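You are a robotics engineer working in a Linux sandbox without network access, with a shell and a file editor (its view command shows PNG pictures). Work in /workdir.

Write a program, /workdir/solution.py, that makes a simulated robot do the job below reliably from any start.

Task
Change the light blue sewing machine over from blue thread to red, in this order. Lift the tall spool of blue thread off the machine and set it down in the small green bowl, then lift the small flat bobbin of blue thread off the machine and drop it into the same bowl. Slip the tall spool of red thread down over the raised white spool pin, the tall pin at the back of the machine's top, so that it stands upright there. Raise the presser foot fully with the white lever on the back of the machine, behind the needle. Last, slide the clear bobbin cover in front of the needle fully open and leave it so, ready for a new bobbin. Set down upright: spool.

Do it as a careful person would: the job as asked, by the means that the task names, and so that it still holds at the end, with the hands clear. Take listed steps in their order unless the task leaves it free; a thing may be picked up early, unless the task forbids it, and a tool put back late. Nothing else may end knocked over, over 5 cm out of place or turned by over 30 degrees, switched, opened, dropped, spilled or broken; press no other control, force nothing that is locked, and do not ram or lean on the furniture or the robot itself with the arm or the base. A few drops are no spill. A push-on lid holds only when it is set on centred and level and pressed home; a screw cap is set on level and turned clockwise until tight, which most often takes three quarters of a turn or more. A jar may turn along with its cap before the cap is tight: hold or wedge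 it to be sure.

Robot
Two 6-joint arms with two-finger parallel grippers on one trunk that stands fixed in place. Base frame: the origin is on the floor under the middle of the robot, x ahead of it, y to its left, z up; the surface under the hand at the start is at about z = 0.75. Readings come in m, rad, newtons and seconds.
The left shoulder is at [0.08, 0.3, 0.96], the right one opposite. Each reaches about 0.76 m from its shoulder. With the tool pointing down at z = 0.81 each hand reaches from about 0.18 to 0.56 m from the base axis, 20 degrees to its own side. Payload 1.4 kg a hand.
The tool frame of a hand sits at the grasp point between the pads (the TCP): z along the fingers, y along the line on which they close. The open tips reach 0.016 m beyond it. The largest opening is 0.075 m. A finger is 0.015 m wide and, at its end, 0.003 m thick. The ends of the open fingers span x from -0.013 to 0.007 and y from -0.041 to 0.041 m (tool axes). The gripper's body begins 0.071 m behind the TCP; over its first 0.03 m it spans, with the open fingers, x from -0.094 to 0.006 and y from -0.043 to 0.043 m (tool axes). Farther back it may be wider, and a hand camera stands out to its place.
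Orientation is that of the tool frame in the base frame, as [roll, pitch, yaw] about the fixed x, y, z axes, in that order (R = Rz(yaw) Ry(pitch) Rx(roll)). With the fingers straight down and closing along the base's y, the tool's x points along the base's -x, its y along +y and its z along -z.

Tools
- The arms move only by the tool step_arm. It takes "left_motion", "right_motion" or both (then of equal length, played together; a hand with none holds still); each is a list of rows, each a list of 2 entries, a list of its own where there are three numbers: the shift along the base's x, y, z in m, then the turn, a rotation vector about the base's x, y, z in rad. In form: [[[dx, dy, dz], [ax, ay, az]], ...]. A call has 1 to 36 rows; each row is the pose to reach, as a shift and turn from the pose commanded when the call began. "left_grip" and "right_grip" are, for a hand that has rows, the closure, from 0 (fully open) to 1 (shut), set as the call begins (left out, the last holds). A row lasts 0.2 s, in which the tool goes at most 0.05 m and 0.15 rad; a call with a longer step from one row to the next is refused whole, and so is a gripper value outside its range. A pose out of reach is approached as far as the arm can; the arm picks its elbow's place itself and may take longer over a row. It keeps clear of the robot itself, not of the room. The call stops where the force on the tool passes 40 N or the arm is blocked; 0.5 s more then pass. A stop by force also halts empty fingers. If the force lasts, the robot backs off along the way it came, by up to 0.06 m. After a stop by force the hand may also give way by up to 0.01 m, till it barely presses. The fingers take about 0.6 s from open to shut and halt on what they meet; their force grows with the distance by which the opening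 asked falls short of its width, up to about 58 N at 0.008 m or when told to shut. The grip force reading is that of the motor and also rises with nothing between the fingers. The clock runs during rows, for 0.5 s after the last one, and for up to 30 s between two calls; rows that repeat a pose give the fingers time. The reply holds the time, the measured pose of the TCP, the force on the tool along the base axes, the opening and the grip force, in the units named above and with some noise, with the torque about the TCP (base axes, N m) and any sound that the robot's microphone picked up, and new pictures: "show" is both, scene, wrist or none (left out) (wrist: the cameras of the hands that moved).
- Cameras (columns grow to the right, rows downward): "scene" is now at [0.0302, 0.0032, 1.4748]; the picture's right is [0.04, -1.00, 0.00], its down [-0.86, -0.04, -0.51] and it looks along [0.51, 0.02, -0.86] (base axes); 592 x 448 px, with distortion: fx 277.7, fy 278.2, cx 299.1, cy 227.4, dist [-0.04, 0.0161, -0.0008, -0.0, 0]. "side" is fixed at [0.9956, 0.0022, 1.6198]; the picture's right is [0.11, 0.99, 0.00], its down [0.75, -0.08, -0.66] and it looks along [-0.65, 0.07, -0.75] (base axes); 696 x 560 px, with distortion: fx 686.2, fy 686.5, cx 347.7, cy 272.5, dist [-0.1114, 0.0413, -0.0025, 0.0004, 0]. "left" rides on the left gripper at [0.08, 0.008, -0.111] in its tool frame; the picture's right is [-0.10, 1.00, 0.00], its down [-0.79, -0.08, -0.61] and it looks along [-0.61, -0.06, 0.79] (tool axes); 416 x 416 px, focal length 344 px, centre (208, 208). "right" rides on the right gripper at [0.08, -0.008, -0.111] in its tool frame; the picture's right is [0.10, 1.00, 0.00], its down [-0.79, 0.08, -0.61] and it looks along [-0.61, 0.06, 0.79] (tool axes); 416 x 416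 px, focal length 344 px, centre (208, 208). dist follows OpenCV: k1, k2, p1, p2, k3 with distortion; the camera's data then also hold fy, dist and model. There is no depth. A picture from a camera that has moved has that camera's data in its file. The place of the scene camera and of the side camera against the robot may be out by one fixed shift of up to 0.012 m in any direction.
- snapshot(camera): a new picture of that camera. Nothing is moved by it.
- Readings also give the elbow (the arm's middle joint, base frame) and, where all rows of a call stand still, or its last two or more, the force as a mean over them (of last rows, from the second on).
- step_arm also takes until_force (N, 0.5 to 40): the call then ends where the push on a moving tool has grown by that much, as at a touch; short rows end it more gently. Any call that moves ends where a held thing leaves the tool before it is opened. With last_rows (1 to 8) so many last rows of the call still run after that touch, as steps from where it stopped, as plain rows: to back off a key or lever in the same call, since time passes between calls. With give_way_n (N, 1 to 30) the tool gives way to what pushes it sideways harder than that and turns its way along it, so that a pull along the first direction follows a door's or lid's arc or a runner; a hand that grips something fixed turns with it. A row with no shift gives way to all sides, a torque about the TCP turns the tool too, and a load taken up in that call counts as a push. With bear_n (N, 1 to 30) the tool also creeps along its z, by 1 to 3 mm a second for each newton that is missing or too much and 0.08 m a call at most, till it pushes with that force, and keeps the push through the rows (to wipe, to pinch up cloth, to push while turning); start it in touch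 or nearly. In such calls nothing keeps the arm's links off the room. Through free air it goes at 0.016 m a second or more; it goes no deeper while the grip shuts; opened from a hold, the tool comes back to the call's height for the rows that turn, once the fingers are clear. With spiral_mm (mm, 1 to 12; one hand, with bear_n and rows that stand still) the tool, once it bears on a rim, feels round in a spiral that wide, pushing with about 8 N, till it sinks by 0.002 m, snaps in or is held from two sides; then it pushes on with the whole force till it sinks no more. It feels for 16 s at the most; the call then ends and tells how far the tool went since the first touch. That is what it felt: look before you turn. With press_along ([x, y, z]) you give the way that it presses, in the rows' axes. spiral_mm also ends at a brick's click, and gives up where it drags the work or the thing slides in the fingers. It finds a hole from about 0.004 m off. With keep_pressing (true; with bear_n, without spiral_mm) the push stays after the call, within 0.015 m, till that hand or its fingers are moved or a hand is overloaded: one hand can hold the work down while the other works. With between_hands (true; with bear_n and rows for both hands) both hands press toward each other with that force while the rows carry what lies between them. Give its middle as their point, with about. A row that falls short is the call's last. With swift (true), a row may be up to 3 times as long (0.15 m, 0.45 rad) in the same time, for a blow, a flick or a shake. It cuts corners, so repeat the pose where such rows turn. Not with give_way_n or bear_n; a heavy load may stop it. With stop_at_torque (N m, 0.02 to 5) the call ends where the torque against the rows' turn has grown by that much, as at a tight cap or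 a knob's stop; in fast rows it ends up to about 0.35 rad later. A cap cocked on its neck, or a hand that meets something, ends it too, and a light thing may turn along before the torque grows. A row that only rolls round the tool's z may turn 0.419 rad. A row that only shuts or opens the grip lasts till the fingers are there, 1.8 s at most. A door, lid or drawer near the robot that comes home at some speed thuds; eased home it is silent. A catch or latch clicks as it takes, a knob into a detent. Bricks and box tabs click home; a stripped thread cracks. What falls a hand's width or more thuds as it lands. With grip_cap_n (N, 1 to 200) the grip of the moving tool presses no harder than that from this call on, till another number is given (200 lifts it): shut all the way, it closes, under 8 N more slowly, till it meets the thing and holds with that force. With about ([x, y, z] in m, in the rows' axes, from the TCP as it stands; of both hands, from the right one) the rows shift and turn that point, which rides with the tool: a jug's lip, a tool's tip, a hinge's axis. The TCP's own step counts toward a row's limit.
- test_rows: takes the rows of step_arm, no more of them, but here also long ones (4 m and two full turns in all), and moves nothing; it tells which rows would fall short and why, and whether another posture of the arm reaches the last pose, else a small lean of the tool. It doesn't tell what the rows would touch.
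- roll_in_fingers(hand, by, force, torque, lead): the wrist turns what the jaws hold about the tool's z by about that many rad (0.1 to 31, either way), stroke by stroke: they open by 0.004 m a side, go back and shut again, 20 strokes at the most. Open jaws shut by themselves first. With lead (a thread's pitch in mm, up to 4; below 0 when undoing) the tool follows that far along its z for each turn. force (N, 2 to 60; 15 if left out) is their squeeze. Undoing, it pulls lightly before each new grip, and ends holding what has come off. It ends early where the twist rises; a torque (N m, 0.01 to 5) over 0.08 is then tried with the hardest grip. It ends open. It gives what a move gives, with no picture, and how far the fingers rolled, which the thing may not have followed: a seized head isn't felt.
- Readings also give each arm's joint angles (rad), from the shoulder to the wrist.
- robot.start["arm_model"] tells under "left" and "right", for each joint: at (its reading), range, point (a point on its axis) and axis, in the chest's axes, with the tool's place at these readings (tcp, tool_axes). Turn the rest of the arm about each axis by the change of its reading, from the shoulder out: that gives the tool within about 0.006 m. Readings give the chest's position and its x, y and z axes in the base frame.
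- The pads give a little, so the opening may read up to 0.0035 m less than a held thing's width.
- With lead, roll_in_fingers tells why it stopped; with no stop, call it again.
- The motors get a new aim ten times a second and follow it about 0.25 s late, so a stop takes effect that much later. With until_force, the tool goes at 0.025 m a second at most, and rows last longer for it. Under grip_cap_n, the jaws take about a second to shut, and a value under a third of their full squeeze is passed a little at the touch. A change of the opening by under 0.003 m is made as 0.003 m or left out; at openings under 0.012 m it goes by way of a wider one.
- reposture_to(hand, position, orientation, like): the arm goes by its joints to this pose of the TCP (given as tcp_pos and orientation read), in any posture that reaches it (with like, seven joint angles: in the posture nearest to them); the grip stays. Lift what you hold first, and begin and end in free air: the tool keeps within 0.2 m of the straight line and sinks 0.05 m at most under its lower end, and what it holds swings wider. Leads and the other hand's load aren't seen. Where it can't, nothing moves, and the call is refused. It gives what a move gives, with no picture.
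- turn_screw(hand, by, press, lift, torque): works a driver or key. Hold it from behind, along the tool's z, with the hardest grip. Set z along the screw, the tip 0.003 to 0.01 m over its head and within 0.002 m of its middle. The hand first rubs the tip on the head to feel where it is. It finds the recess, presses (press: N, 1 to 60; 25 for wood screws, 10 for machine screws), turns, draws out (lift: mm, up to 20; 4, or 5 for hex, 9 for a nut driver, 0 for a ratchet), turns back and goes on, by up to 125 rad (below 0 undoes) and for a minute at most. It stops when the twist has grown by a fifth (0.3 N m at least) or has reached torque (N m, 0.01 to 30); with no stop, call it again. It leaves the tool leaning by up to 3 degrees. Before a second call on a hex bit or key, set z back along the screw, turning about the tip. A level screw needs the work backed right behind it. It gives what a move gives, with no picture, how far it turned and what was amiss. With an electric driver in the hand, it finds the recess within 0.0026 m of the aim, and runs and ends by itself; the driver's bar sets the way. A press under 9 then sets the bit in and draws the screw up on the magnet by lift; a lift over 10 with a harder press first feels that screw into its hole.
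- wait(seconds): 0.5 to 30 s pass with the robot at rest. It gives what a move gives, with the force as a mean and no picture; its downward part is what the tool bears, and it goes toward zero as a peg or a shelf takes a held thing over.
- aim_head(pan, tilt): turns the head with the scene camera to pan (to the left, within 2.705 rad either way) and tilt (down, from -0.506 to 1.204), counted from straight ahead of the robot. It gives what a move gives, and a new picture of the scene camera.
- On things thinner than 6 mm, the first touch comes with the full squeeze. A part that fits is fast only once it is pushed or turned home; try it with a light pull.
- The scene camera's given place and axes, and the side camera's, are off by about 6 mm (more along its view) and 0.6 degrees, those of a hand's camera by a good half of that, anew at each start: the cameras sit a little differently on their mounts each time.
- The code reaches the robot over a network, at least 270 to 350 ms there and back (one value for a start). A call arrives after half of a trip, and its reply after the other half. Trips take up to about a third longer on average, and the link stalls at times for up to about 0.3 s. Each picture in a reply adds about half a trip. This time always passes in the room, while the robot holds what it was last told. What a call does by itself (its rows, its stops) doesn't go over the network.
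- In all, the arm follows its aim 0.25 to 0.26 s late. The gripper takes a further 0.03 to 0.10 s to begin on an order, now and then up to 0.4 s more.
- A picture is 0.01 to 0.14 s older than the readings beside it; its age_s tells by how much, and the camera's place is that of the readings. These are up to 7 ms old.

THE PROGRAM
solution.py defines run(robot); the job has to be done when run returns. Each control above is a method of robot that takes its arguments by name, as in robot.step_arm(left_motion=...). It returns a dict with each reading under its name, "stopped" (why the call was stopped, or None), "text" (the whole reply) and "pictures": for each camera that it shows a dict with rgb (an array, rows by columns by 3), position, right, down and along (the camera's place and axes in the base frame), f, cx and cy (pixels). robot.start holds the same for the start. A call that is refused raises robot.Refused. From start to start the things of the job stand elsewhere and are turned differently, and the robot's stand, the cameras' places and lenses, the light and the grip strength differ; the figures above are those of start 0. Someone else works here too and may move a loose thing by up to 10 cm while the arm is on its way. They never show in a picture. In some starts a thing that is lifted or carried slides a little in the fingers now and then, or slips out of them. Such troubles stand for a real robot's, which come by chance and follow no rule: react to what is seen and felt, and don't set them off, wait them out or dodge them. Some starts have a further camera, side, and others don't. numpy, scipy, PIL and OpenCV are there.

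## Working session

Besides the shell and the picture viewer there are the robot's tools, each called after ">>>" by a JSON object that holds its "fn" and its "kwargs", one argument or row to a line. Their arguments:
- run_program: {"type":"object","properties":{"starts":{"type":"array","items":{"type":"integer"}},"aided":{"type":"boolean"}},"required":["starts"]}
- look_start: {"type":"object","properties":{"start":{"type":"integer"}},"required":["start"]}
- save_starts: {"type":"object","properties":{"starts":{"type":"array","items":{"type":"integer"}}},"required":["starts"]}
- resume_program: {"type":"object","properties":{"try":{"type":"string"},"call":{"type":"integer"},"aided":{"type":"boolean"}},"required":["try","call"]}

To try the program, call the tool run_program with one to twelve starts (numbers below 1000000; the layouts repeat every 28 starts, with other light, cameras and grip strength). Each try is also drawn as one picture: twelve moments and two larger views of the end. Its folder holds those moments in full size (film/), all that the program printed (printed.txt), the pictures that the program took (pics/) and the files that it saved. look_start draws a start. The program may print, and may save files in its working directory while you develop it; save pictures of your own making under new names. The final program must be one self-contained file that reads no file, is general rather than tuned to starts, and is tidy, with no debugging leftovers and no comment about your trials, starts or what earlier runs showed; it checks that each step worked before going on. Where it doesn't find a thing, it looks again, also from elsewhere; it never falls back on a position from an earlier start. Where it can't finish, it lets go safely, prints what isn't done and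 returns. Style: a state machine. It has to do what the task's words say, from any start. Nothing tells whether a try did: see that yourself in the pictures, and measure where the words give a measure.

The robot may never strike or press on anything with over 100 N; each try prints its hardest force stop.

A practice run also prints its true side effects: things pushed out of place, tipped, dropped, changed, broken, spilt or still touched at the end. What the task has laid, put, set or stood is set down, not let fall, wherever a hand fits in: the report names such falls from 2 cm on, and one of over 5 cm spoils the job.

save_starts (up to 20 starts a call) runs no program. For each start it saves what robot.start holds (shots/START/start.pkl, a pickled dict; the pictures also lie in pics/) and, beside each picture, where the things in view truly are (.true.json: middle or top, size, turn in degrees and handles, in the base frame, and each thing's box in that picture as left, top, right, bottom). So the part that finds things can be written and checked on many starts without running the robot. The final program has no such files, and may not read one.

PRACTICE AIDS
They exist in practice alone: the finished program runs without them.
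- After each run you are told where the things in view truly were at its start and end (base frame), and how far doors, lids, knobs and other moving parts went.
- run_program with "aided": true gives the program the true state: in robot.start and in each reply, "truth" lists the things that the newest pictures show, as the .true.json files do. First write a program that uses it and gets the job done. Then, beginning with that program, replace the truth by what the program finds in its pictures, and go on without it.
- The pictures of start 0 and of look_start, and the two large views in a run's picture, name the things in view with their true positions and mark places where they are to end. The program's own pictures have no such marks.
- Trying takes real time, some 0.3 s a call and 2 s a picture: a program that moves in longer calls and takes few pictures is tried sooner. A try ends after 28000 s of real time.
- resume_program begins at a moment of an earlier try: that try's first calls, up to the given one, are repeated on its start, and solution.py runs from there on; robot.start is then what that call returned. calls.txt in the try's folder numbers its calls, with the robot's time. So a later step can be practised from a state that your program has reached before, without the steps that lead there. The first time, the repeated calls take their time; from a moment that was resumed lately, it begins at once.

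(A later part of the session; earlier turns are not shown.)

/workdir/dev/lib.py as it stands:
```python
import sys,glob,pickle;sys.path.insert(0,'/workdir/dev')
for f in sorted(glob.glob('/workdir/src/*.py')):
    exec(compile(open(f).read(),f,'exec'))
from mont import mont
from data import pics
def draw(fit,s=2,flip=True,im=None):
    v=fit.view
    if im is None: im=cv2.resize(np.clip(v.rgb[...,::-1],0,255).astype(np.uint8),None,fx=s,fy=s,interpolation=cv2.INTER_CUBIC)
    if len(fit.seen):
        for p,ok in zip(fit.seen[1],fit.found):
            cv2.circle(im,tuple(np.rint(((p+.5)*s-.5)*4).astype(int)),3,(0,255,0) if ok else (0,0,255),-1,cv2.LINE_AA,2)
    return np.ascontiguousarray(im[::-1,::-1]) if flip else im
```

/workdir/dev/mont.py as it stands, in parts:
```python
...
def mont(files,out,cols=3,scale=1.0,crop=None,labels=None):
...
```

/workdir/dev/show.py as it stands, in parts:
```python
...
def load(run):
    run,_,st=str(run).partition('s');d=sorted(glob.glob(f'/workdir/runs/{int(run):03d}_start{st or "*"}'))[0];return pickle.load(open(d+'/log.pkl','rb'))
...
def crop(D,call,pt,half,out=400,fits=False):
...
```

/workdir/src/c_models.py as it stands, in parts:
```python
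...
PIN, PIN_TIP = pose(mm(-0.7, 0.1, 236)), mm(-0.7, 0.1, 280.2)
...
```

```bash
cd /workdir && sed -n 420,480p src/j_job.py; cat src/g_arm.py
```

```text
        self.arm.glide(shifted(outside, 25 * MM * UP))
        if self.opening_of(LEVER, mm(0, 30, 5), ((0, 0), (-25, 10), (20, 20))) < 0.94:
            raise Trouble('the presser foot is not fully up')
        return self.step_done()

    def open_cover(self):
        """The cover lies flush with the bed: the fingertips press on it and draw it along by friction."""
        shut = place(COVER.shut) + 13 * MM * BACK
        heading, pitch, roll = grid(range(-20, 131, 10), range(16, 50, 4), (0, -20, 20, -40, 40, -60, 60, -75, 75))
        touch = hand_pose(shut + self.cover * COVER.travel[:3], heading, pitch, roll) @ pose(-FINGERTIP)
        end = hand_pose(shut + COVER.travel[:3] - 3 * MM * BACK, heading, pitch, roll) @ pose(-FINGERTIP)
        stations = np.stack([shifted(touch, mm(0, -28, 20)), shifted(touch, 3 * MM * BACK), shifted(touch, 8 * MM * UP),
                             shifted(end, mm(0, -12, -4)), end], 1)
        awkward = ((pitch - 26) / 20) ** 2 + ((heading - 80) / 60) ** 2 + np.abs(roll) / 20
        _, _, over, _, end = self.bring_fingertips(stations, awkward, 'bed')
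        arm = self.arm
        arm.glide(over)
        arm.glide(shifted(over, -12 * MM * UP), 3 * MM)
        press = 42 * MM * arm.dip_way(FINGERTIP)[0]
        arm.shove(press)
        arm.push((apply(end, FINGERTIP) - apply(arm.tool, FINGERTIP)) * BACK, 24 * MM)
        arm.shove(20 * MM * UP - press)
        arm.glide(shifted(arm.tool, mm(0, -25, 20)), afresh=True)
        self.cover = self.opening_of(COVER, COVER.travel[:3], ((30, 30), (0, 25), (50, 40)))
        if self.cover < 0.96:
            raise Trouble('the cover is not fully open')
        return self.step_done()

    def recover(self):
        arm = self.arm
        if self.room and arm.calibration and arm.is_cramped():
            arm.glide(shifted(arm.tool, 45 * MM * UP) if arm.load else before(arm.tool), 5 * MM, afresh=True)
        if not arm.load:
            return State.NEXT_STEP
        if self.reel is not RED_SPOOL:
            self.locate(BOWL)
        return State.CARRY

    def give_up(self):
        if self.arm.load:
            spots = np.r_[REST_SPOTS, TABLE_SPOTS]
            self.put_on(spots, np.zeros(len(spots)))
        return State.CLEAR_HANDS

    def clear_hands(self):
        for arm in (self.arm, self.arm.other):
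            arm.park()
        return State.END


def run(robot):
    Job(robot).run()
# ---------------------------------------------------------------- an arm

class Trouble(Exception):
    """A step could not be carried out."""


class Arm:
    """Moves one arm in the machine's frame, and looks through its camera."""

    LAG = np.array([6, 12, 9, 5, 5, 5]) * 1e-3       # by so much each joint trails its command
    PLAY = np.array([2.8, 0, 0, 0, 0, 0]) * 1e-3     # the first joint has no weight on it to take up its play
    SHAKE = np.outer([.75, -.65, .55, -.45, .37, -.28, .15, 0], [10, 35, -28, 25, 18, 18]) * 1e-3
    SHOULDER, PLANAR = np.eye(6)[1], np.eye(6)[1:4]
    SETTLING = 0.6 * DEGREE                          # the most that a link's deflection changes in a row
    OPEN, SPAN = 75 * MM, 0.58                       # the widest gap; the wrist's farthest distance from the shoulder

    def __init__(self, robot, side):
        self.robot, self.side = robot, side
        start = robot.start
        self.chain = Chain(start['arm_model'][side], pose(start['chest position'], np.transpose(start['chest axes'])))
        self.q = self.chain.rest
        self._read(start)
        self.command = self.reading
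        self.calibration = self.room = self.other = None
        self.load = None                             # the thing in the hand
        self.taken = self.held = None                # its pose in the tool frame, at first and as last seen
        parked = hand_pose((0.28, 0.3 if side == 'left' else -0.3, 1.05), 0, 50)
        self.parked = self.chain.solve(parked, self.chain.rest)[0]
        view = View(start['pictures'][side])
        guess = inv(view.camera) @ self.reading
        fit = Fit(view, fingers_shape(self.gap), guess, carried(spread([2, 2, 4], 0.2), inv(guess)))
        self.camera = inv(fit.pose if fit.share > 0.5 else guess)

    def move_in(self, room, base, other):
        self.room, self.calibration, self.other = room, Calibration(self.chain, base), other

    @property
    def tool(self):
        return self.calibration.tool(self.q)

    @property
    def shoulder(self):
        return self.calibration.joints(self.q)[1]

    def _read(self, reply):
        value = lambda name: np.array(reply[f'{self.side}_{name}'], float)
        self.reading = pose(value('tcp_pos'), Rotation.from_euler('xyz', value('orientation')).as_matrix())
        self.motors = self.chain.sharpened(value('joint angles')[self.chain.used], self.reading)
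        self.q = np.clip(self.q, self.motors - self.PLAY, self.motors + self.PLAY)
        self.gap = float(value('finger_gap'))

    # ------------------------------------------------------------ moving

    def _send(self, commands, **options):
        rows = difference(commands, self.command)
        reply = self.robot.step_arm(**{f'{self.side}_motion': rows.reshape(-1, 2, 3).tolist()}, **options)
        self._read(reply)
        self.command = self.reading if reply['stopped'] else commands[-1]
        if self.load and not self.spans(self.load):
            lost, self.load = self.load, None
            raise Trouble(f'the {lost.name} slipped out of the fingers')
        return reply

    def _play(self, commands):
        """Send the commanded poses in rows that are short enough. Tells whether nothing stopped the arm."""
        rows = [self.command]
        for command in commands:
            count = self._rows_for(rows[-1], command, 45 * MM, 0.14)
            rows += list(between(rows[-1], command, np.arange(1, count + 1) / count))
        return not any(self._send(np.array(rows[i:i + 36]))['stopped'] for i in range(1, len(rows), 36))

    @staticmethod
    def _rows_for(A, B, shift, turn):
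        step = difference(A, B)
        return int(max(length(step[:3]) / shift, length(step[3:]) / turn)) + 1

    def follow(self, postures, afresh=False):
        """Go through the postures, one a row, leading each joint by its lag. Tells whether nothing stopped the arm."""
        postures = self._unhurried(postures)
        lag = self.chain.solve(self.command, self.q, limited=False)[0] - self.q
        lag = np.clip(lag, -self.LAG, self.LAG) if afresh else lag
        leads = []
        for step in np.diff(np.r_[[self.q], postures], axis=0):
            way = np.sign(step) * (np.abs(step) > 3e-4)
            ahead = np.maximum(way * lag, -self.LAG)
            lag = np.where(way, way * np.maximum(ahead, np.minimum(ahead + 2 * np.abs(step), self.LAG)), lag)
            leads.append(lag)
        before = postures[np.abs(postures[:, 0] - postures[-1, 0]) > 3 * self.PLAY[0]]
        self.q = before[-1] if len(before) else self.q
        return self._play(self.chain.forward(postures + leads)[0][[*range(len(leads)), -1]])

    def _unhurried(self, postures):
        """The same way with rows put in wherever the links would not settle as fast as the motors move."""
        if self.calibration is None:
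            return postures
        way = np.r_[[self.q], postures]
        counts = np.abs(np.diff(self.calibration.deflection(way), axis=0)).max(1) // self.SETTLING + 1
        return np.concatenate([np.linspace(a, b, int(n) + 1)[1:] for a, b, n in zip(way, postures, counts)])

    def sweep(self, start, end):
        """Postures on the joints' straight way, a row apart."""
        tools = self.chain.forward(np.linspace(start, end, 5))[0]
        steps = difference(tools[1:], tools[:-1])
        count = int(4 * max(length(steps[:, :3]).max() / (32 * MM), length(steps[:, 3:]).max() / 0.11)) + 1
        return np.linspace(start, end, count + 1)[1:]

    def settle(self, goal):
        """Shake the joints free of their friction, ever more gently, so that they come to rest at a posture nearby."""
        if self._play(self.chain.forward(goal + self.SHAKE)[0]):
            self.q, self.command = self.motors, between(self.command, self.reading, [0.6])[0]

    def travel(self, goal, margin=25 * MM):
        """Go to a posture, round whatever is in the way."""
        for _ in range(3):
            stops = [self.q, *self._route(goal, margin), goal]
            way = [self.sweep(a, b) for a, b in zip(stops, stops[1:]) if length(a - b) > 1e-6]
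            if not way or self.follow(np.concatenate(way), afresh=True):
                return
        raise Trouble(f'the {self.side} arm is stopped on its way')

    def park(self):
        if np.abs(self.q - self.parked).max() > 0.05:
            if self.room:
                self.travel(self.parked)
            else:
                self.follow(self.sweep(self.q, self.parked))

    def go(self, target, margin=20 * MM):
        """Travel to a pose in free air and come to rest there."""
        goal = self.posture_for(target)
        self.travel(goal, margin)
        self.settle(goal)

    def glide(self, target, step=8 * MM, afresh=False):
        """Go straight to a pose, by `step` a row, as far as the arm reaches."""
        for _ in range(2):
            count = self._rows_for(self.tool, target, step, step / 0.15)
            way = between(self.tool, target, np.arange(1, count + 1) / count)
            postures = self.calibration.solve(way, self.q)[0]
            postures = postures[self.calibration.slack(postures) > -0.08]
            if not len(postures) or self.follow(postures, afresh):
                return
        raise Trouble(f'the {self.side} hand is stopped')

    def lower(self, target, within):
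        """Come down on a pose from above, until the hand is within that height of it or bears on something."""
        height = np.inf
        for _ in range(4):
            last, height = height, (place(self.tool) - place(target))[2]
            if height < within or last - height < 0.5 * MM:
                break
            self.glide(target, 3 * MM)
        return (place(self.tool) - place(target))[2]

    def dip_way(self, point):
        """How a point on the hand moves, for each metre that it sinks, when the shoulder alone lowers the arm."""
        moved = apply(self.calibration.tool(self.q + 1e-3 * self.SHOULDER), point) - apply(self.tool, point)
        return moved / -moved[2], 1e-3 / -moved[2]

    def dip(self, point, depth):
        """Lower a point on the hand by the shoulder alone; the other joints stay where their friction holds them."""
        height = apply(self.tool, point)[2] - depth
        for _ in range(3):
            depth = apply(self.tool, point)[2] - height
            if depth > 1.5 * MM:
                steps = np.linspace(0, depth, int(depth / (2.5 * MM)) + 2)[1:]
                self.follow(self.q + np.outer(steps * self.dip_way(point)[1], self.SHOULDER))

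    def sink(self, target):
        """Take the load toward a pose within the arm's own plane; the joints that would swing it aside stay at rest."""
        foot, weights = self.tool @ self.held, np.repeat([1, 0.03], 3)
        moves = difference(self.calibration.tool(self.q + 1e-3 * self.PLANAR) @ self.held, foot) / 1e-3
        step = np.linalg.lstsq((moves * weights).T, difference(target, foot) * weights, rcond=None)[0] @ self.PLANAR
        self.follow(self.q + np.outer(np.linspace(0.25, 1, 4), step))

    def shove(self, shift, step=4 * MM):
        """Shift the command, whether the hand can follow or not: the soft joints turn what it lacks into a push."""
        count = int(length(shift) / step) + 1
        shift = axes(self.calibration.base).T @ shift
        return self._play(shifted(self.command, np.outer(np.r_[np.arange(1, count + 1) / count, 1], shift)))

    def push(self, shift, spare):
        """Move the hand against whatever resists, with the command running ahead by no more than `spare`."""
        way, goal, left = unit(shift), place(self.tool) + shift, length(shift) + spare
        while left > MM and (goal - place(self.tool)) @ way > 0:
            step = min(max((goal - place(self.tool)) @ way, 4 * MM), left)
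            self.shove(step * way)
            left -= step

    def set_gap(self, gap, **options):
        closure = float(np.clip(1 - gap / self.OPEN, 0, 1))
        self._send(self.command[None], **{f'{self.side}_grip': closure}, **options)

    def spans(self, thing):
        """Whether the fingers stand as far apart as the thing is wide."""
        return -5 * MM < self.gap - 2 * thing.radius < 4 * MM

    def let_go(self, gap):
        self.load = None
        self.set_gap(gap)

    # ------------------------------------------------------------ planning

    def posture_for(self, target):
        for start in (self.q, self.chain.rest):
            q, reached = self.calibration.solve(target, start)
            if reached:
                return q
        raise Trouble(f'the place is out of the {self.side} arm\'s reach')

    def _balls(self, q, gaps):
        centres, radii = hand_balls(gaps, self.camera)
        links, link_radii = arm_balls(self.calibration.joints(q))
        return np.concatenate([apply(self.calibration.tool(q), centres), links], -2), np.r_[radii, link_radii]

    def _bulk(self, q):
        """Centres and radii of a few balls that hold the forearm and the hand with room to spare."""
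        links, radii = arm_balls(self.calibration.joints(q))
        hand = apply(self.calibration.tool(q), [mm(0, 0, -15), mm(-40, 0, -85), mm(-40, 0, -150), place(self.camera)])
        return np.concatenate([links, hand], -2), np.r_[radii + 10 * MM, mm(50, 70, 50, 30)]

    def clearances(self, q):
        """At each posture, the least distance of the arm and its load from each solid and from the other arm."""
        centres, radii = self._balls(q, [self.gap])
        if self.load:
            axis = np.outer([0.2, 0.5, 0.8], 2 * self.load.middle)
            centres = np.concatenate([centres, apply(self.calibration.tool(q) @ self.held, axis)], -2)
            radii = np.r_[radii, np.full(3, 1.1 * self.load.radius)]
        (mine, my_radii), (others, other_radii) = self._bulk(q), self.other._bulk(self.other.q)
        apart = (length(mine[..., None, :] - others) - other_radii - my_radii[:, None]).min((-1, -2))
        return np.concatenate([self.room.clearances(centres, radii), apart[..., None]], -1)

    def is_cramped(self):
        return self.room.clearances(*self._balls(self.q, [self.gap]), ['clutter']).min() < 15 * MM

    def rate(self, tools, gaps, ignore=(), margin=3 * MM):
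        """The cost of working through each row of tool poses; infinite where the arm cannot reach or does not fit."""
        cost = np.full(tools.shape[:-3], np.inf)
        hopeful = (length(apply(tools, mm(0, 0, -185)) - self.shoulder) < self.SPAN) & (place(tools @ self.camera)[..., 2] > 0)
        left = np.array(hopeful.all(-1))
        if left.any():
            q, reached = self.calibration.solve(tools[left], self.chain.rest)
            left[left], q = reached.all(-1), q[reached.all(-1)]
        if left.any():
            clear = np.concatenate([self.room.clearances(*self._balls(some, gaps), (*ignore, 'clutter')).min((-1, -2))
                                    for some in np.array_split(q, len(q) // 100 + 1)])
            tight = 0.15 / (self.calibration.slack(q).min(-1) + 0.02) + 2.5 / np.maximum(clear / margin - 0.6, 0.4)
            cost[left] = np.where(clear > margin, tight, np.inf)
        return cost

    def _is_free(self, start, end, margin):
        """Whether the joints' straight way keeps `margin` clear of each solid, or as clear as its ends do."""
        tools = self.chain.forward(np.array([start, end]))[0]
        way = np.linspace(start, end, self._rows_for(*tools, 12 * MM, 0.06) + 2)
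        clear = self.clearances(way)
        gone = np.r_[0, np.cumsum(length(np.diff(place(self.chain.forward(way)[0]), axis=0)))][:, None]
        eased = np.minimum(clear[0] + 0.15 * gone, clear[-1] + 0.15 * (gone[-1] - gone))
        return np.all(clear >= np.minimum(margin, eased - 2 * MM))

    def _route(self, goal, margin):
        """Postures to go by: none if the way is free, or else the cheapest of some raised and drawn-back ones."""
        if self._is_free(self.q, goal, margin):
            return []
        vias = []
        for end, q in zip(self.calibration.tool(np.array([self.q, goal])), (self.q, goal)):
            rise, retreat, aside = grid((0, 40, 100, 180, 280), (0, 50, 120, 200), (-80, 0, 80)) * MM
            backward = -unit((end[:3, 2] - 0.3 * end[:3, 0]) * [1, 1, 0])
            shifts = np.outer(rise, UP) + np.outer(retreat, backward) + np.outer(aside, np.cross(UP, backward))
            postures, reached = self.calibration.solve(shifted(end, shifts), q)
            postures = np.r_[postures[reached], [self.parked]]
            vias.append([q] + list(postures[self.clearances(postures).min(-1) > margin]))
        cost = lambda *way: length(np.diff(way, axis=0) * [2, 2, 1.5, 1, 1, 0.5]).sum()
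        known = {}

        def is_free(a, b):
            key = a.tobytes() + b.tobytes()
            if key not in known:
                known[key] = self._is_free(a, b, margin)
            return known[key]
        for a, b in sorted(itertools.product(*vias), key=lambda via: cost(self.q, *via, goal)):
            if len(known) < 500 and is_free(self.q, a) and is_free(b, goal) and is_free(a, b):
                return [a, b]
        raise Trouble(f'the {self.side} arm finds no free way')

    # ------------------------------------------------------------ looking

    def picture(self, beside_other=False):
        """A picture taken at rest, without the hand itself and, if asked, without the other hand."""
        view = View(self._send(self.command[None], show='wrist')['pictures'][self.side])
        view.camera = self.tool @ self.camera
        for hull in hand_hulls(self.gap, self.camera)[:-1]:
            view.hide(apply(self.tool, hull), 2)
        for hull in hand_hulls(self.other.gap, self.other.camera) if beside_other else ():
            view.hide(apply(self.other.tool, hull), 4)
        return view

    def correct(self, view):
        """Fit the machine in a picture just taken and, if the fit is good, learn from it."""
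        doubt = carried(2 * self.calibration.doubt(self.q) + spread(0.7, 0.15), self.tool)
        fit = Fit(view, MACHINE, inv(view.camera), doubt)
        if fit.count >= 40 and fit.share > 0.55:
            tool = inv(self.camera @ fit.pose)
            noise = np.linalg.inv(fit.information + np.linalg.inv(spread(50, 10)))
            self.calibration.learn(self.q, tool, carried(noise, inv(tool)))
            view.camera, view.anchored = self.tool @ self.camera, True

    def look(self, beside_other=False):
        view = self.picture(beside_other)
        self.correct(view)
        return view

    def face(self, point, heading, elevation, distance, margin=30 * MM, below=10, roll=0):
        """Bring the camera as near as it can come to this view of a point, `below` degrees under the picture's middle."""
        swing, rise, farther = grid(range(-60, 61, 10), range(-21, 31, 7), (-40, 0, 40, 90, 150, 230))
        sights = hand_pose(point, heading + swing, elevation + rise, roll) @ pose(-np.outer(distance + farther * MM, UP))
        tools = sights @ turned(90) @ turned(-below, ALONG) @ inv(self.camera)
        cost = (swing / 15) ** 2 + (rise / 10) ** 2 + (farther / 50) ** 2
        cost += self.rate(tools[:, None], [self.gap], ('plate', 'mast'), margin)
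        if not MACHINE.solid(point):
            cost[MACHINE.hides(np.tile(point, (len(cost), 1)), place(sights))] = np.inf
        for best in np.argsort(cost)[:np.isfinite(cost).sum()]:
            if self.clearances(self.posture_for(tools[best])).min() > 25 * MM:
                return self.go(tools[best], 25 * MM)
        raise Trouble(f'the {self.side} arm finds no place to look from')

    def bearing(self, point):
        return heading_of(point - self.shoulder)

    def calibrate(self):
        """Look at the machine from several sides, from far off at first. Tells whether enough of the views served."""
        outward = np.sign(self.bearing(MIDDLE) + (20 if self.side == 'right' else -20))
        views = ((5, 28, 420, 0), (35, 18, 340, 12), (-10, 35, 340, -12), (15, 8, 300, 0), (25, 30, 400, 0), (0, 15, 380, 8))
        for swing, elevation, distance, roll in views:
            count = len(self.calibration.postures)
            if count < 4:
                self.face(MIDDLE, self.bearing(MIDDLE) + outward * swing, elevation, distance * MM,
                          (90, 55, 45, 40)[count] * MM, 3, roll)
                self.look()
        return len(self.calibration.postures) >= 3
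```

```bash
cd /workdir && cat src/h_find.py src/i_plan.py; cat dev/ed.py; cat dev/show.py
```

```text
# ---------------------------------------------------------------- finding things

TABLE_HEIGHT = 0.75


def find_machine(view):
    """The machine's pose in the base frame from a picture of the scene camera, or None."""
    inside = grid(range(-205, 60, 26), (-72, -30, 12), (55, 140, 175, 230)).T * MM
    inside = inside[MACHINE.solid(inside) == MACHINE.IN_BODY]
    tint = view.tint('light blue') * view.clear
    x, y, yaw = grid(np.arange(0.3, 0.95, 0.02), np.arange(-0.6, 0.7, 0.02), range(0, 360, 15))
    guesses = pose(np.c_[x, y, np.full(len(x), TABLE_HEIGHT)]) @ turned(yaw)
    scores = np.concatenate([view.at(tint, view.project(apply(inv(view.camera) @ some, inside))).mean(1)
                             for some in np.array_split(guesses, 20)])
    by_yaw = [np.flatnonzero(yaw == one)[scores[yaw == one].argmax()] for one in np.unique(yaw)]
    fits = [Fit(view, MACHINE, inv(view.camera) @ guesses[best], spread([15, 12, 7], [0.6, 0.6, 5]))
            for best in sorted(by_yaw, key=lambda best: -scores[best])[:8]]
    fit = max(fits, key=lambda fit: fit.merit)
    return view.camera @ fit.pose if fit.count > 30 and fit.share > 0.55 else None


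def spot(view, thing, floor=0.0):
    """Places where the thing would explain a patch of its colour, as (how well, pose); the best comes first.

    It may rest on the machine's top or, beside the machine, at the height `floor`.
    """
    tinted = cv2.morphologyEx(np.uint8(view.tint(thing.colour) > 0.5), cv2.MORPH_CLOSE, np.ones((3, 3))) & view.clear
    eye, found = place(view.camera), []
    for contour in cv2.findContours(tinted, cv2.RETR_EXTERNAL, cv2.CHAIN_APPROX_SIMPLE)[0]:
        patch = cv2.convexHull(np.float32(contour + grid((-.5, .5), (-.5, .5)).T).reshape(-1, 2))
        area = cv2.contourArea(patch)
        if area < 16:
            continue
        options = []
        for height, rest in itertools.product((floor, TOP), thing.rests):
            middle, aim = apply(rest, thing.middle), centroid(patch)
            for _ in range(2):
                ray = axes(view.camera) @ view.rays(aim)[0]
                reach = (height + middle[2] - eye[2]) / ray[2]
                foot = shifted(rest, eye + reach * ray - middle)
                points = apply(inv(view.camera) @ foot, thing.patch(apply(inv(foot), eye)))
                if not 0.06 < reach < 1.5 or len(points) < 6:
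                    break
                drawn = cv2.convexHull(np.float32(view.project(points)))
                if not 0.3 < cv2.contourArea(drawn) / area < 4:
                    break
                aim = aim + centroid(patch) - centroid(drawn)
            else:
                middle = apply(foot, thing.middle)
                on_machine = MACHINE.solid(np.r_[middle[:2], 30 * MM if height == floor else TOP - 6 * MM]) != MACHINE.AIR
                if on_machine == (height == TOP) and not MACHINE.hides(middle[None], eye)[0]:
                    shared = cv2.intersectConvexConvex(patch, drawn)[0]
                    options.append((shared / (area + cv2.contourArea(drawn) - shared) - 0.05 * is_lying(rest), foot))
        if options:
            found.append(max(options, key=lambda option: option[0]))
    return sorted(found, key=lambda option: -option[0])


def pin_tip(view, doubt):
    """Where the picture shows the spool pin's tip. The pin mirrors the machine's blue, unless it is lit too brightly."""
    def fit(shape, aside, doubt):
        return Fit(view, shape, inv(view.camera) @ shifted(PIN, aside), spread([doubt, doubt, 1.2], [0.2, 0.2, 0.01]))

    def merit(fit):
        aside = (place(view.camera @ fit.pose) - place(PIN)) @ across
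        return fit.share * (1.6 if fit.shape is BLUISH_PIN else 1) - (aside / (9 * MM)) ** 2
    across = unit(np.cross(UP, place(PIN) - place(view.camera)))
    plain = [fit(PLAIN_PIN, share * doubt * MM * across, 0.3) for share in np.linspace(-1.3, 1.3, 9)]
    best = max(fit(BLUISH_PIN, 0, doubt), *plain, key=merit)
    return apply(view.camera @ best.pose if best.share > 0.35 else PIN, PIN_TIP - place(PIN))


def area_beside(view, bowl, spool):
    """The area that something other than the spool covers on the bowl's green floor."""
    def mask(foot, radius, *heights):
        points = apply(inv(view.camera) @ foot, np.concatenate([radius * fan(UP, 5) + z * UP for z in heights]) * MM)
        return cv2.fillConvexPoly(np.zeros_like(view.clear), cv2.convexHull(np.int32(np.rint(view.project(points)))), 1)
    mouth = mask(bowl, 54, 46) & view.clear
    green = np.log(cv2.GaussianBlur(view.rgb, (0, 0), 1) + 10) @ [-0.5, 1, -0.5]
    covered = mouth & mask(bowl, 36, 7, 18) & ~mask(spool, 14.5, 0, 44) & (green < np.median(green[mouth > 0]) - 0.06)
    pixel = length(place(bowl) - place(view.camera)) / view.focal[0]
    return cv2.morphologyEx(covered, cv2.MORPH_OPEN, np.ones((3, 3))).sum() * pixel ** 2


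def contrast(view, part, T):
    """How well a moving part at the pose T stands out from its surroundings, in the same way on all of its sides."""
    T = inv(view.camera) @ T
    _, points, out, _ = part.shape.edges(place(inv(T)))
    pixels = view.project(apply(T, points))
    normals = unit(view.project(apply(T, points + 0.1 * MM * out)) - pixels)
    if view.is_clear(pixels + 2 * normals).mean() < 0.8:
        return 0.0
    across = np.array([-2.2, -1.2, 1.5, 2.5])[:, None] * normals[:, None, None]
    colours = np.log(view.colours(pixels[:, None, None] + grid((-.7, 0, .7), (-.7, 0, .7)).T[:, None] + across) + 20)
    rise = np.clip((colours[:, :, 2:].mean(2) - colours[:, :, :2].mean(2)) @ COLOUR_MIX[part.mixes].T, -0.1, 0.1)
    sides = np.rint((heading_of(normals) - np.median(heading_of(normals) % 90)) / 90) % 4
    by_side = np.array([rise[sides == side].mean(0) for side in np.unique(sides)])
    return (by_side.mean(0) + by_side.min(0)).max()


def opening(view, part):
    """How far a moving part is open, as a share of its travel, or None if the picture does not tell."""
    shares = np.linspace(0, 1.1, 34)
    scores = np.array([contrast(view, part, part.shut @ twist_pose(share * part.travel)) for share in shares])
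    share = shares[scores > scores.max() - 0.005].mean()
    rival = scores[np.abs(shares - share) > 0.15].max()
    return share if scores.max() > max(0.11, 1.5 * rival) else None


def centroid(polygon):
    moments = cv2.moments(polygon)
    return np.array([moments['m10'], moments['m01']]) / moments['m00']


def is_lying(foot):
    return abs(foot[2, 2]) < 0.8


def behind_machine(view):
    return lambda points: MACHINE.hides(apply(view.camera, points) - 1.5 * MM * UP, place(view.camera))


def recognise(view, thing, foot, doubt):
    """The pose of a thing that rests within about `doubt` mm of `foot`, or None if the picture does not show it there."""
    lean = [6, 6, 0.1] if is_lying(foot) else [1, 1, 0.1]
    shift = axes(foot).T @ spread([doubt, doubt, 1.5], 0)[:3, :3] @ axes(foot)
    covariance = spread(0, lean)
    covariance[:3, :3] = shift
    fit = Fit(view, thing.shape, inv(view.camera) @ foot, carried(covariance, pose(thing.middle)), behind_machine(view))
    if fit.count < 12 or fit.share < 0.55:
        return None
    seen = view.camera @ fit.pose
    sight = apply(seen, thing.middle) - place(view.camera)
    by_size = (0.2 * MM / thing.radius) ** -2        # blur makes the distance of a small thing doubtful
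    by_guess = sight / mm(doubt, doubt, 1.5) ** 2
    seen = shifted(seen, sight * (by_guess @ (place(foot) - place(seen))) / (by_guess @ sight + by_size))
    return seen if is_lying(foot) else pose(place(seen))


# ---------------------------------------------------------------- choosing how to hold a reel

Way = namedtuple('Way', 'cost tool')
REST_SPOTS = pose([mm(x, y, 236) for x, y in ((-52, -8), (-80, -8), (-98, -35), (-135, -40), (-165, -40))])
TABLE_SPOTS = pose([mm(x, y, 0) for x, y in ((-60, 90), (-170, 90), (-200, -150), (-20, -160))])


def lift_at(foot):
    """How far a reel has to rise to be free of the place where it rests."""
    on_top = place(foot)[2] > TOP - 10 * MM and length(place(foot) - place(PIN)) > 15 * MM
    return (30 if on_top else 60) * MM * UP


def before(tool):
    """Where the open hand stands before it reaches in for a grip, and after it has let go."""
    return shifted(tool @ pose(mm(0, 0, -42)), 6 * MM * UP)


def rate_stops(arm, reel, tools, lift, margin):
    """The cost of coming to each tool pose, or leaving it, both with the reel and with the open hand."""
    stations = np.stack([before(tools), tools, shifted(tools, lift)], -3)
    return arm.rate(stations, [reel.opening, 2 * reel.radius], [reel.name], margin)


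def ways(arm, reel, feet, grips):
    """For each grip, the best way for the arm to take the reel from one of the poses `feet` or to leave it there."""
    tools = feet @ grips[:, None]
    cost = rate_stops(arm, reel, tools, lift_at(feet[0]), (1.2 if reel is BOBBIN else 2.5) * MM)
    return Way(cost.min(1), tools[np.arange(len(grips)), cost.argmin(1)])


def drop_ways(arm, floor, grips):
    """The best way to let the bobbin fall in the bowl, beside its middle. It may be tilted, so any grip will do."""
    heading, pitch, swing, height = grid(range(0, 360, 30), (20, 35, 50, 62), (0, 70, -70), (24, 38, 54))
    spots = place(floor) - 35 * MM * level(heading + swing) + np.outer(height * MM, UP)
    tools = hand_pose(spots, heading, pitch) @ pose(mm(0, 0, -8))
    cost = rate_stops(arm, BOBBIN, tools, lift_at(floor), 3 * MM) + (height - 24) / 15 + ((pitch - 55) / 20) ** 2
    best = np.full(len(grips), cost.argmin())
    return Way(cost[best], tools[best])


def alike(reel, foot):
    """The poses in which a reel fills the same space."""
    over = pose(2 * reel.middle) @ turned(180, ALONG)
    return np.concatenate([foot @ reel.spins, foot @ over @ reel.spins]) if is_lying(foot) else foot @ reel.spins


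def sub(p,a,b):
    p='/workdir/'+p if '/' in p else [f for f in __import__('glob').glob('/workdir/src/'+p+'_*.py')][0]
    s=open(p).read(); assert s.count(a)>=1,(p,a); open(p,'w').write(s.replace(a,b))
def cut(p,a,b,new):
    p='/workdir/'+p if '/' in p else [f for f in __import__('glob').glob('/workdir/src/'+p+'_*.py')][0]
    s=open(p).read(); i=s.index(a); j=s.index(b,i+1) if b else len(s); open(p,'w').write(s[:i]+new+s[j:])
from lib import *
import os
def load(run):
    run,_,st=str(run).partition('s');d=sorted(glob.glob(f'/workdir/runs/{int(run):03d}_start{st or "*"}'))[0];return pickle.load(open(d+'/log.pkl','rb'))
def picture(D,call):
    o=D['log'][call]['o'];return list(o['pictures'].items())[0]
def overlay(D,call,s=1.5,fits=True):
    c,p=picture(D,call);im=cv2.resize(p['rgb'][...,::-1],None,fx=s,fy=s,interpolation=cv2.INTER_CUBIC)
    for f in D['fits'] if fits else ():
        if f['call']==call and f['size']==p['rgb'].shape[1]:
            for px,ok in zip(f['pixels'],f['found']): cv2.circle(im,tuple(np.rint(((px+.5)*s-.5)*4).astype(int)),3,(0,255,0) if ok else (0,0,255),-1,cv2.LINE_AA,2)
    return np.ascontiguousarray(im[::-1,::-1]) if c in('left','right') else im
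if __name__=='__main__':
    D=load(sys.argv[1]);calls=[i for i,e in enumerate(D['log']) if i and e['o'].get('pictures')]
    a=sys.argv[2] if len(sys.argv)>2 else ':'
    if ':' in a:
        lo,hi=a.split(':');calls=[c for c in calls if int(lo or 0)<=c<=int(hi or 1e9)]
    else: calls=list(map(int,a.split(',')))
    s=float(sys.argv[3]) if len(sys.argv)>3 else 1
    print(calls)
    mont([overlay(D,c,s*(416/picture(D,c)[1]['rgb'].shape[1]),len(sys.argv)<5) for c in calls],'/tmp/m.png',max(1,min(len(calls),int(1700/416/s))),1,labels=calls)
def crop(D,call,pt,half,out=400,fits=False):
    V=[v for v in D['views'] if v['call']==call][0];c,p=picture(D,call);v=View(p)
    u=v.project(apply(inv(V['camera']),pt));d=length(apply(inv(V['camera']),pt));h=half*MM/d*344
    A=np.array([[-2*h/out,0,u[0]+h],[0,-2*h/out,u[1]+h]])
    im=cv2.warpAffine(p['rgb'][...,::-1].copy(),A,(out,out),flags=cv2.INTER_CUBIC|cv2.WARP_INVERSE_MAP)
    for f in D['fits'] if fits else ():
        if f['call']==call:
            for px,ok in zip(f['pixels'],f['found']): cv2.circle(im,tuple(np.rint((u+h-px)*out/2/h*4).astype(int)),4,(0,255,0) if ok else (0,0,255),-1,cv2.LINE_AA,2)
    return im
def getview(D,call):
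    V=[v for v in D['views'] if v['call']==call][0];v=View(picture(D,call)[1]);v.clear=V['clear'].copy();v.camera=V['camera'];return v
def ortho(D,call,origin,ex,ey,w,h,s=6,grid_=10):
    "picture rectified onto a plane (mm); origin is the lower left corner"
    v=getview(D,call);a,b=np.meshgrid(np.arange(w*s)/s,h-np.arange(h*s)/s)
    P=(np.array(origin)+a[...,None]*np.array(ex)+b[...,None]*np.array(ey))*MM
    u=v.project(apply(inv(v.camera),P.reshape(-1,3))).reshape(h*s,w*s,2).astype(np.float32)
    im=cv2.remap(v.rgb[...,::-1].astype(np.uint8),u,None,cv2.INTER_CUBIC)
    for k in range(0,w,grid_):
        for l in range(0,h,grid_): cv2.circle(im,(k*s,(h-l)*s),1,(0,0,255),-1)
        cv2.putText(im,str(int(np.dot(origin,ex)+k)),(k*s,h*s-3),0,.35,(0,255,255))
    for l in range(0,h,grid_): cv2.putText(im,str(int(np.dot(origin,ey)+l)),(0,(h-l)*s),0,.35,(0,255,255))
    return im
```

```bash
cd /workdir && grep -n "=> offset\|^==\|^[A-Z]" runs/035_start109/out.txt | tail -32 | cut -c1-230
```

```text
80:== CARRY #88 t=220
83:== DROP_IN_BOWL #89 t=223
90:== CHECK_BOWL #95 t=243
95:Done: drop the blue bobbin into the bowl.
96:== FIND #99 t=252
99:== GRASP #104 t=265
111:== CARRY #115 t=351
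114:== STAND_ON_TOP #116 t=354
121:== FIND #123 t=457
125:== GRASP #127 t=465
140:== CARRY #140 t=502
143:== AIM_AT_PIN #141 t=504
148:    => offset [-0.1  1.3 11.7] miss [1.5 1.6] kin [-1.9  0.2 12.4] lean 0.5 fits ['44 0.83', '45 0.87', '30 0.55'] [[-1.0, 0.5, 0.5], [0.1, 0.1, -0.6]] [('spool pin', 0.032)]
153:    => offset [-3.7 -0.1 14.6] miss [-1.6  0.2] kin [-4.2 -0.9 15.3] lean 0.4 fits ['42 0.76', '42 0.76', '33 0.58'] [[-0.2, -0.1, 0.6], [0.1, 0.1, -0.6]] [('spool pin', 0.032)]
158:    => offset [-2.7 -2.1 19.5] miss [ 0.3 -1.6] kin [-2.9 -2.7 20. ] lean 0.4 fits ['38 0.72', '40 0.75', '32 0.60'] [[0.0, -0.0, 0.4], [0.1, 0.1, -0.6]] [('spool pin', 0.032)]
163:    => offset [-2.  -0.4 17.3] miss [ 0.6 -0. ] kin [-3.5 -1.  17.8] lean 0.0 fits ['40 0.74', '37 0.70', '32 0.59'] [[-1.0, 0.6, 0.2], [0.1, 0.1, -0.4]] [('spool pin', 0.032)]
168:    => offset [-0.5 -0.   4.3] miss [0.1 0. ] kin [-2.1 -0.6  4. ] lean 1.1 fits ['43 0.81', '41 0.77', '32 0.60'] [[-1.0, 0.9, -0.7], [0.1, 0.1, -0.5]] [('spool pin', 0.032)]
169:== SLIP_ON_PIN #161 t=562
174:    => offset [ 1.6  0.5 -1.7] miss [1.4 0.5] kin [-0.1  0.  -3.1] lean 2.0 fits ['37 0.70', '34 0.64', '28 0.53'] [[-1.3, 0.7, -2.6], [0.0, 0.1, -0.4]] [('spool pin', 0.0289)]
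177:== FIND #174 t=595
181:Done: slip the red spool over the spool pin.
182:== RAISE_FOOT #179 t=604
194:Done: raise the presser foot.
195:== OPEN_COVER #194 t=637
204:OPEN_COVER: the cover is not fully open
205:== RECOVER #210 t=673
206:== OPEN_COVER #210 t=673
215:OPEN_COVER: the cover is not fully open
216:== RECOVER #225 t=705
217:== OPEN_COVER #225 t=705
226:Done: slide the bobbin cover open.
227:== CLEAR_HANDS #240 t=735
```

```bash
cd /workdir/dev && cat > /tmp/t.py <<'E'
from show import *
D=load('35s109')
np.set_printoptions(linewidth=200,suppress=True,precision=1)
for i in range(152,175):
    e=D['log'][i];o=e['o'];side=[k for k in e['kw'] if 'motion' in k][0][:-7]
    pin=[t.get('now') for t in o.get('truth',[]) if t['name']=='spool pin' and 'centre' in t]
    print(i,side,len(e['kw'][side+'_motion']),e['kw'].get('show'),np.array(o[side+'_tcp_pos'])*1e3,np.array(o[side+'_joint angles'])*1e3,pin,'%.1f'%(o[side+'_finger_gap']*1e3))
ims=[crop(D,c,PIN_TIP,22,400,True) for c in (157,158,160,161,163,164) if D['log'][c]['o'].get('pictures')]
mont(ims,'/tmp/m.png',3,1)
E
python < /tmp/t.py
```

```text
152 right 8 None [ 648.9  -84.9 1087.8] [ 162.  723.    0.  970.  190.  716. -309.] [0.032] 25.3
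153 right 1 wrist [ 648.9  -84.9 1087.7] [ 162.  724.    0.  970.  190.  716. -309.] [0.032] 25.3
154 left 1 wrist [ 562.9  -18.5 1070.7] [ 559.  693.    0.  778.  728. 1557.   35.] [0.032] 74.5
155 right 8 None [ 648.7  -83.2 1085.4] [ 168.  724.    0.  972.  195.  723. -307.] [0.032] 25.3
156 right 1 wrist [ 648.7  -83.2 1085.4] [ 168.  724.    0.  972.  195.  723. -309.] [0.032] 25.3
157 left 1 wrist [ 562.9  -18.6 1070.9] [ 559.  693.    0.  777.  728. 1557.   35.] [0.032] 74.5
158 right 6 None [ 649.9  -83.4 1077. ] [ 166.  733.    0.  984.  183.  721. -309.] [0.032] 25.3
159 right 3 None [ 650.9  -83.4 1071.6] [ 166.  742.    0.  984.  185.  721. -309.] [0.032] 25.3
160 right 1 wrist [ 651.   -83.4 1071.6] [ 166.  744.    0.  984.  185.  721. -309.] [0.032] 25.3
161 left 1 wrist [ 562.9  -18.6 1071. ] [ 559.  693.    0.  777.  728. 1557.   35.] [0.032] 74.5
162 right 4 None [ 652.   -83.4 1066.6] [ 166.  750.    0.  984.  182.  721. -305.] [0.0309] 25.3
163 right 2 None [ 652.2  -83.4 1066.3] [ 166.  752.    0.  984.  182.  721. -305.] [0.0308] 25.3
164 right 2 None [ 653.4  -82.8 1064.4] [ 166.  764.    0.  967.  194.  721. -305.] [0.029] 25.3
165 right 1 wrist [ 653.5  -82.8 1064.4] [ 166.  764.    0.  967.  194.  721. -305.] [0.029] 25.3
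166 left 1 wrist [ 562.8  -18.8 1071.2] [ 559.  693.    0.  777.  728. 1557.   35.] [0.0289] 74.5
167 right 5 None [ 651.2  -83.5 1060.9] [ 166.  719.    0. 1093.   61.  721. -311.] [0.0242] 25.3
168 right 5 None [ 650.4  -83.6 1054. ] [ 166.  719.    0. 1114.   45.  721. -305.] [0.0183] 25.3
169 right 5 None [ 650.9  -82.7 1051. ] [ 168.  721.    0. 1129.   21.  721. -305.] [0.0157] 25.3
170 right 5 None [ 651.3  -82.6 1044.5] [ 166.  728.    0. 1138.   14.  721. -305.] [0.0093] 25.3
171 right 5 None [ 650.8  -83.1 1034.6] [ 166.  733.    0. 1162.   -5.  719. -305.] [0.0087] 25.3
172 right 5 None [ 650.9  -83.3 1027.9] [ 166.  735.    0. 1187.  -33.  719. -305.] [0.0087] 25.3
173 right 1 None [ 651.   -83.5 1027.8] [ 166.  735.    0. 1187.  -33.  719. -305.] [0.0087] 44.2
174 right 9 None [ 630.3 -118.9 1040.9] [ 101.  614.    0. 1330.  -37.  661. -332.] [0.0087] 44.2
```

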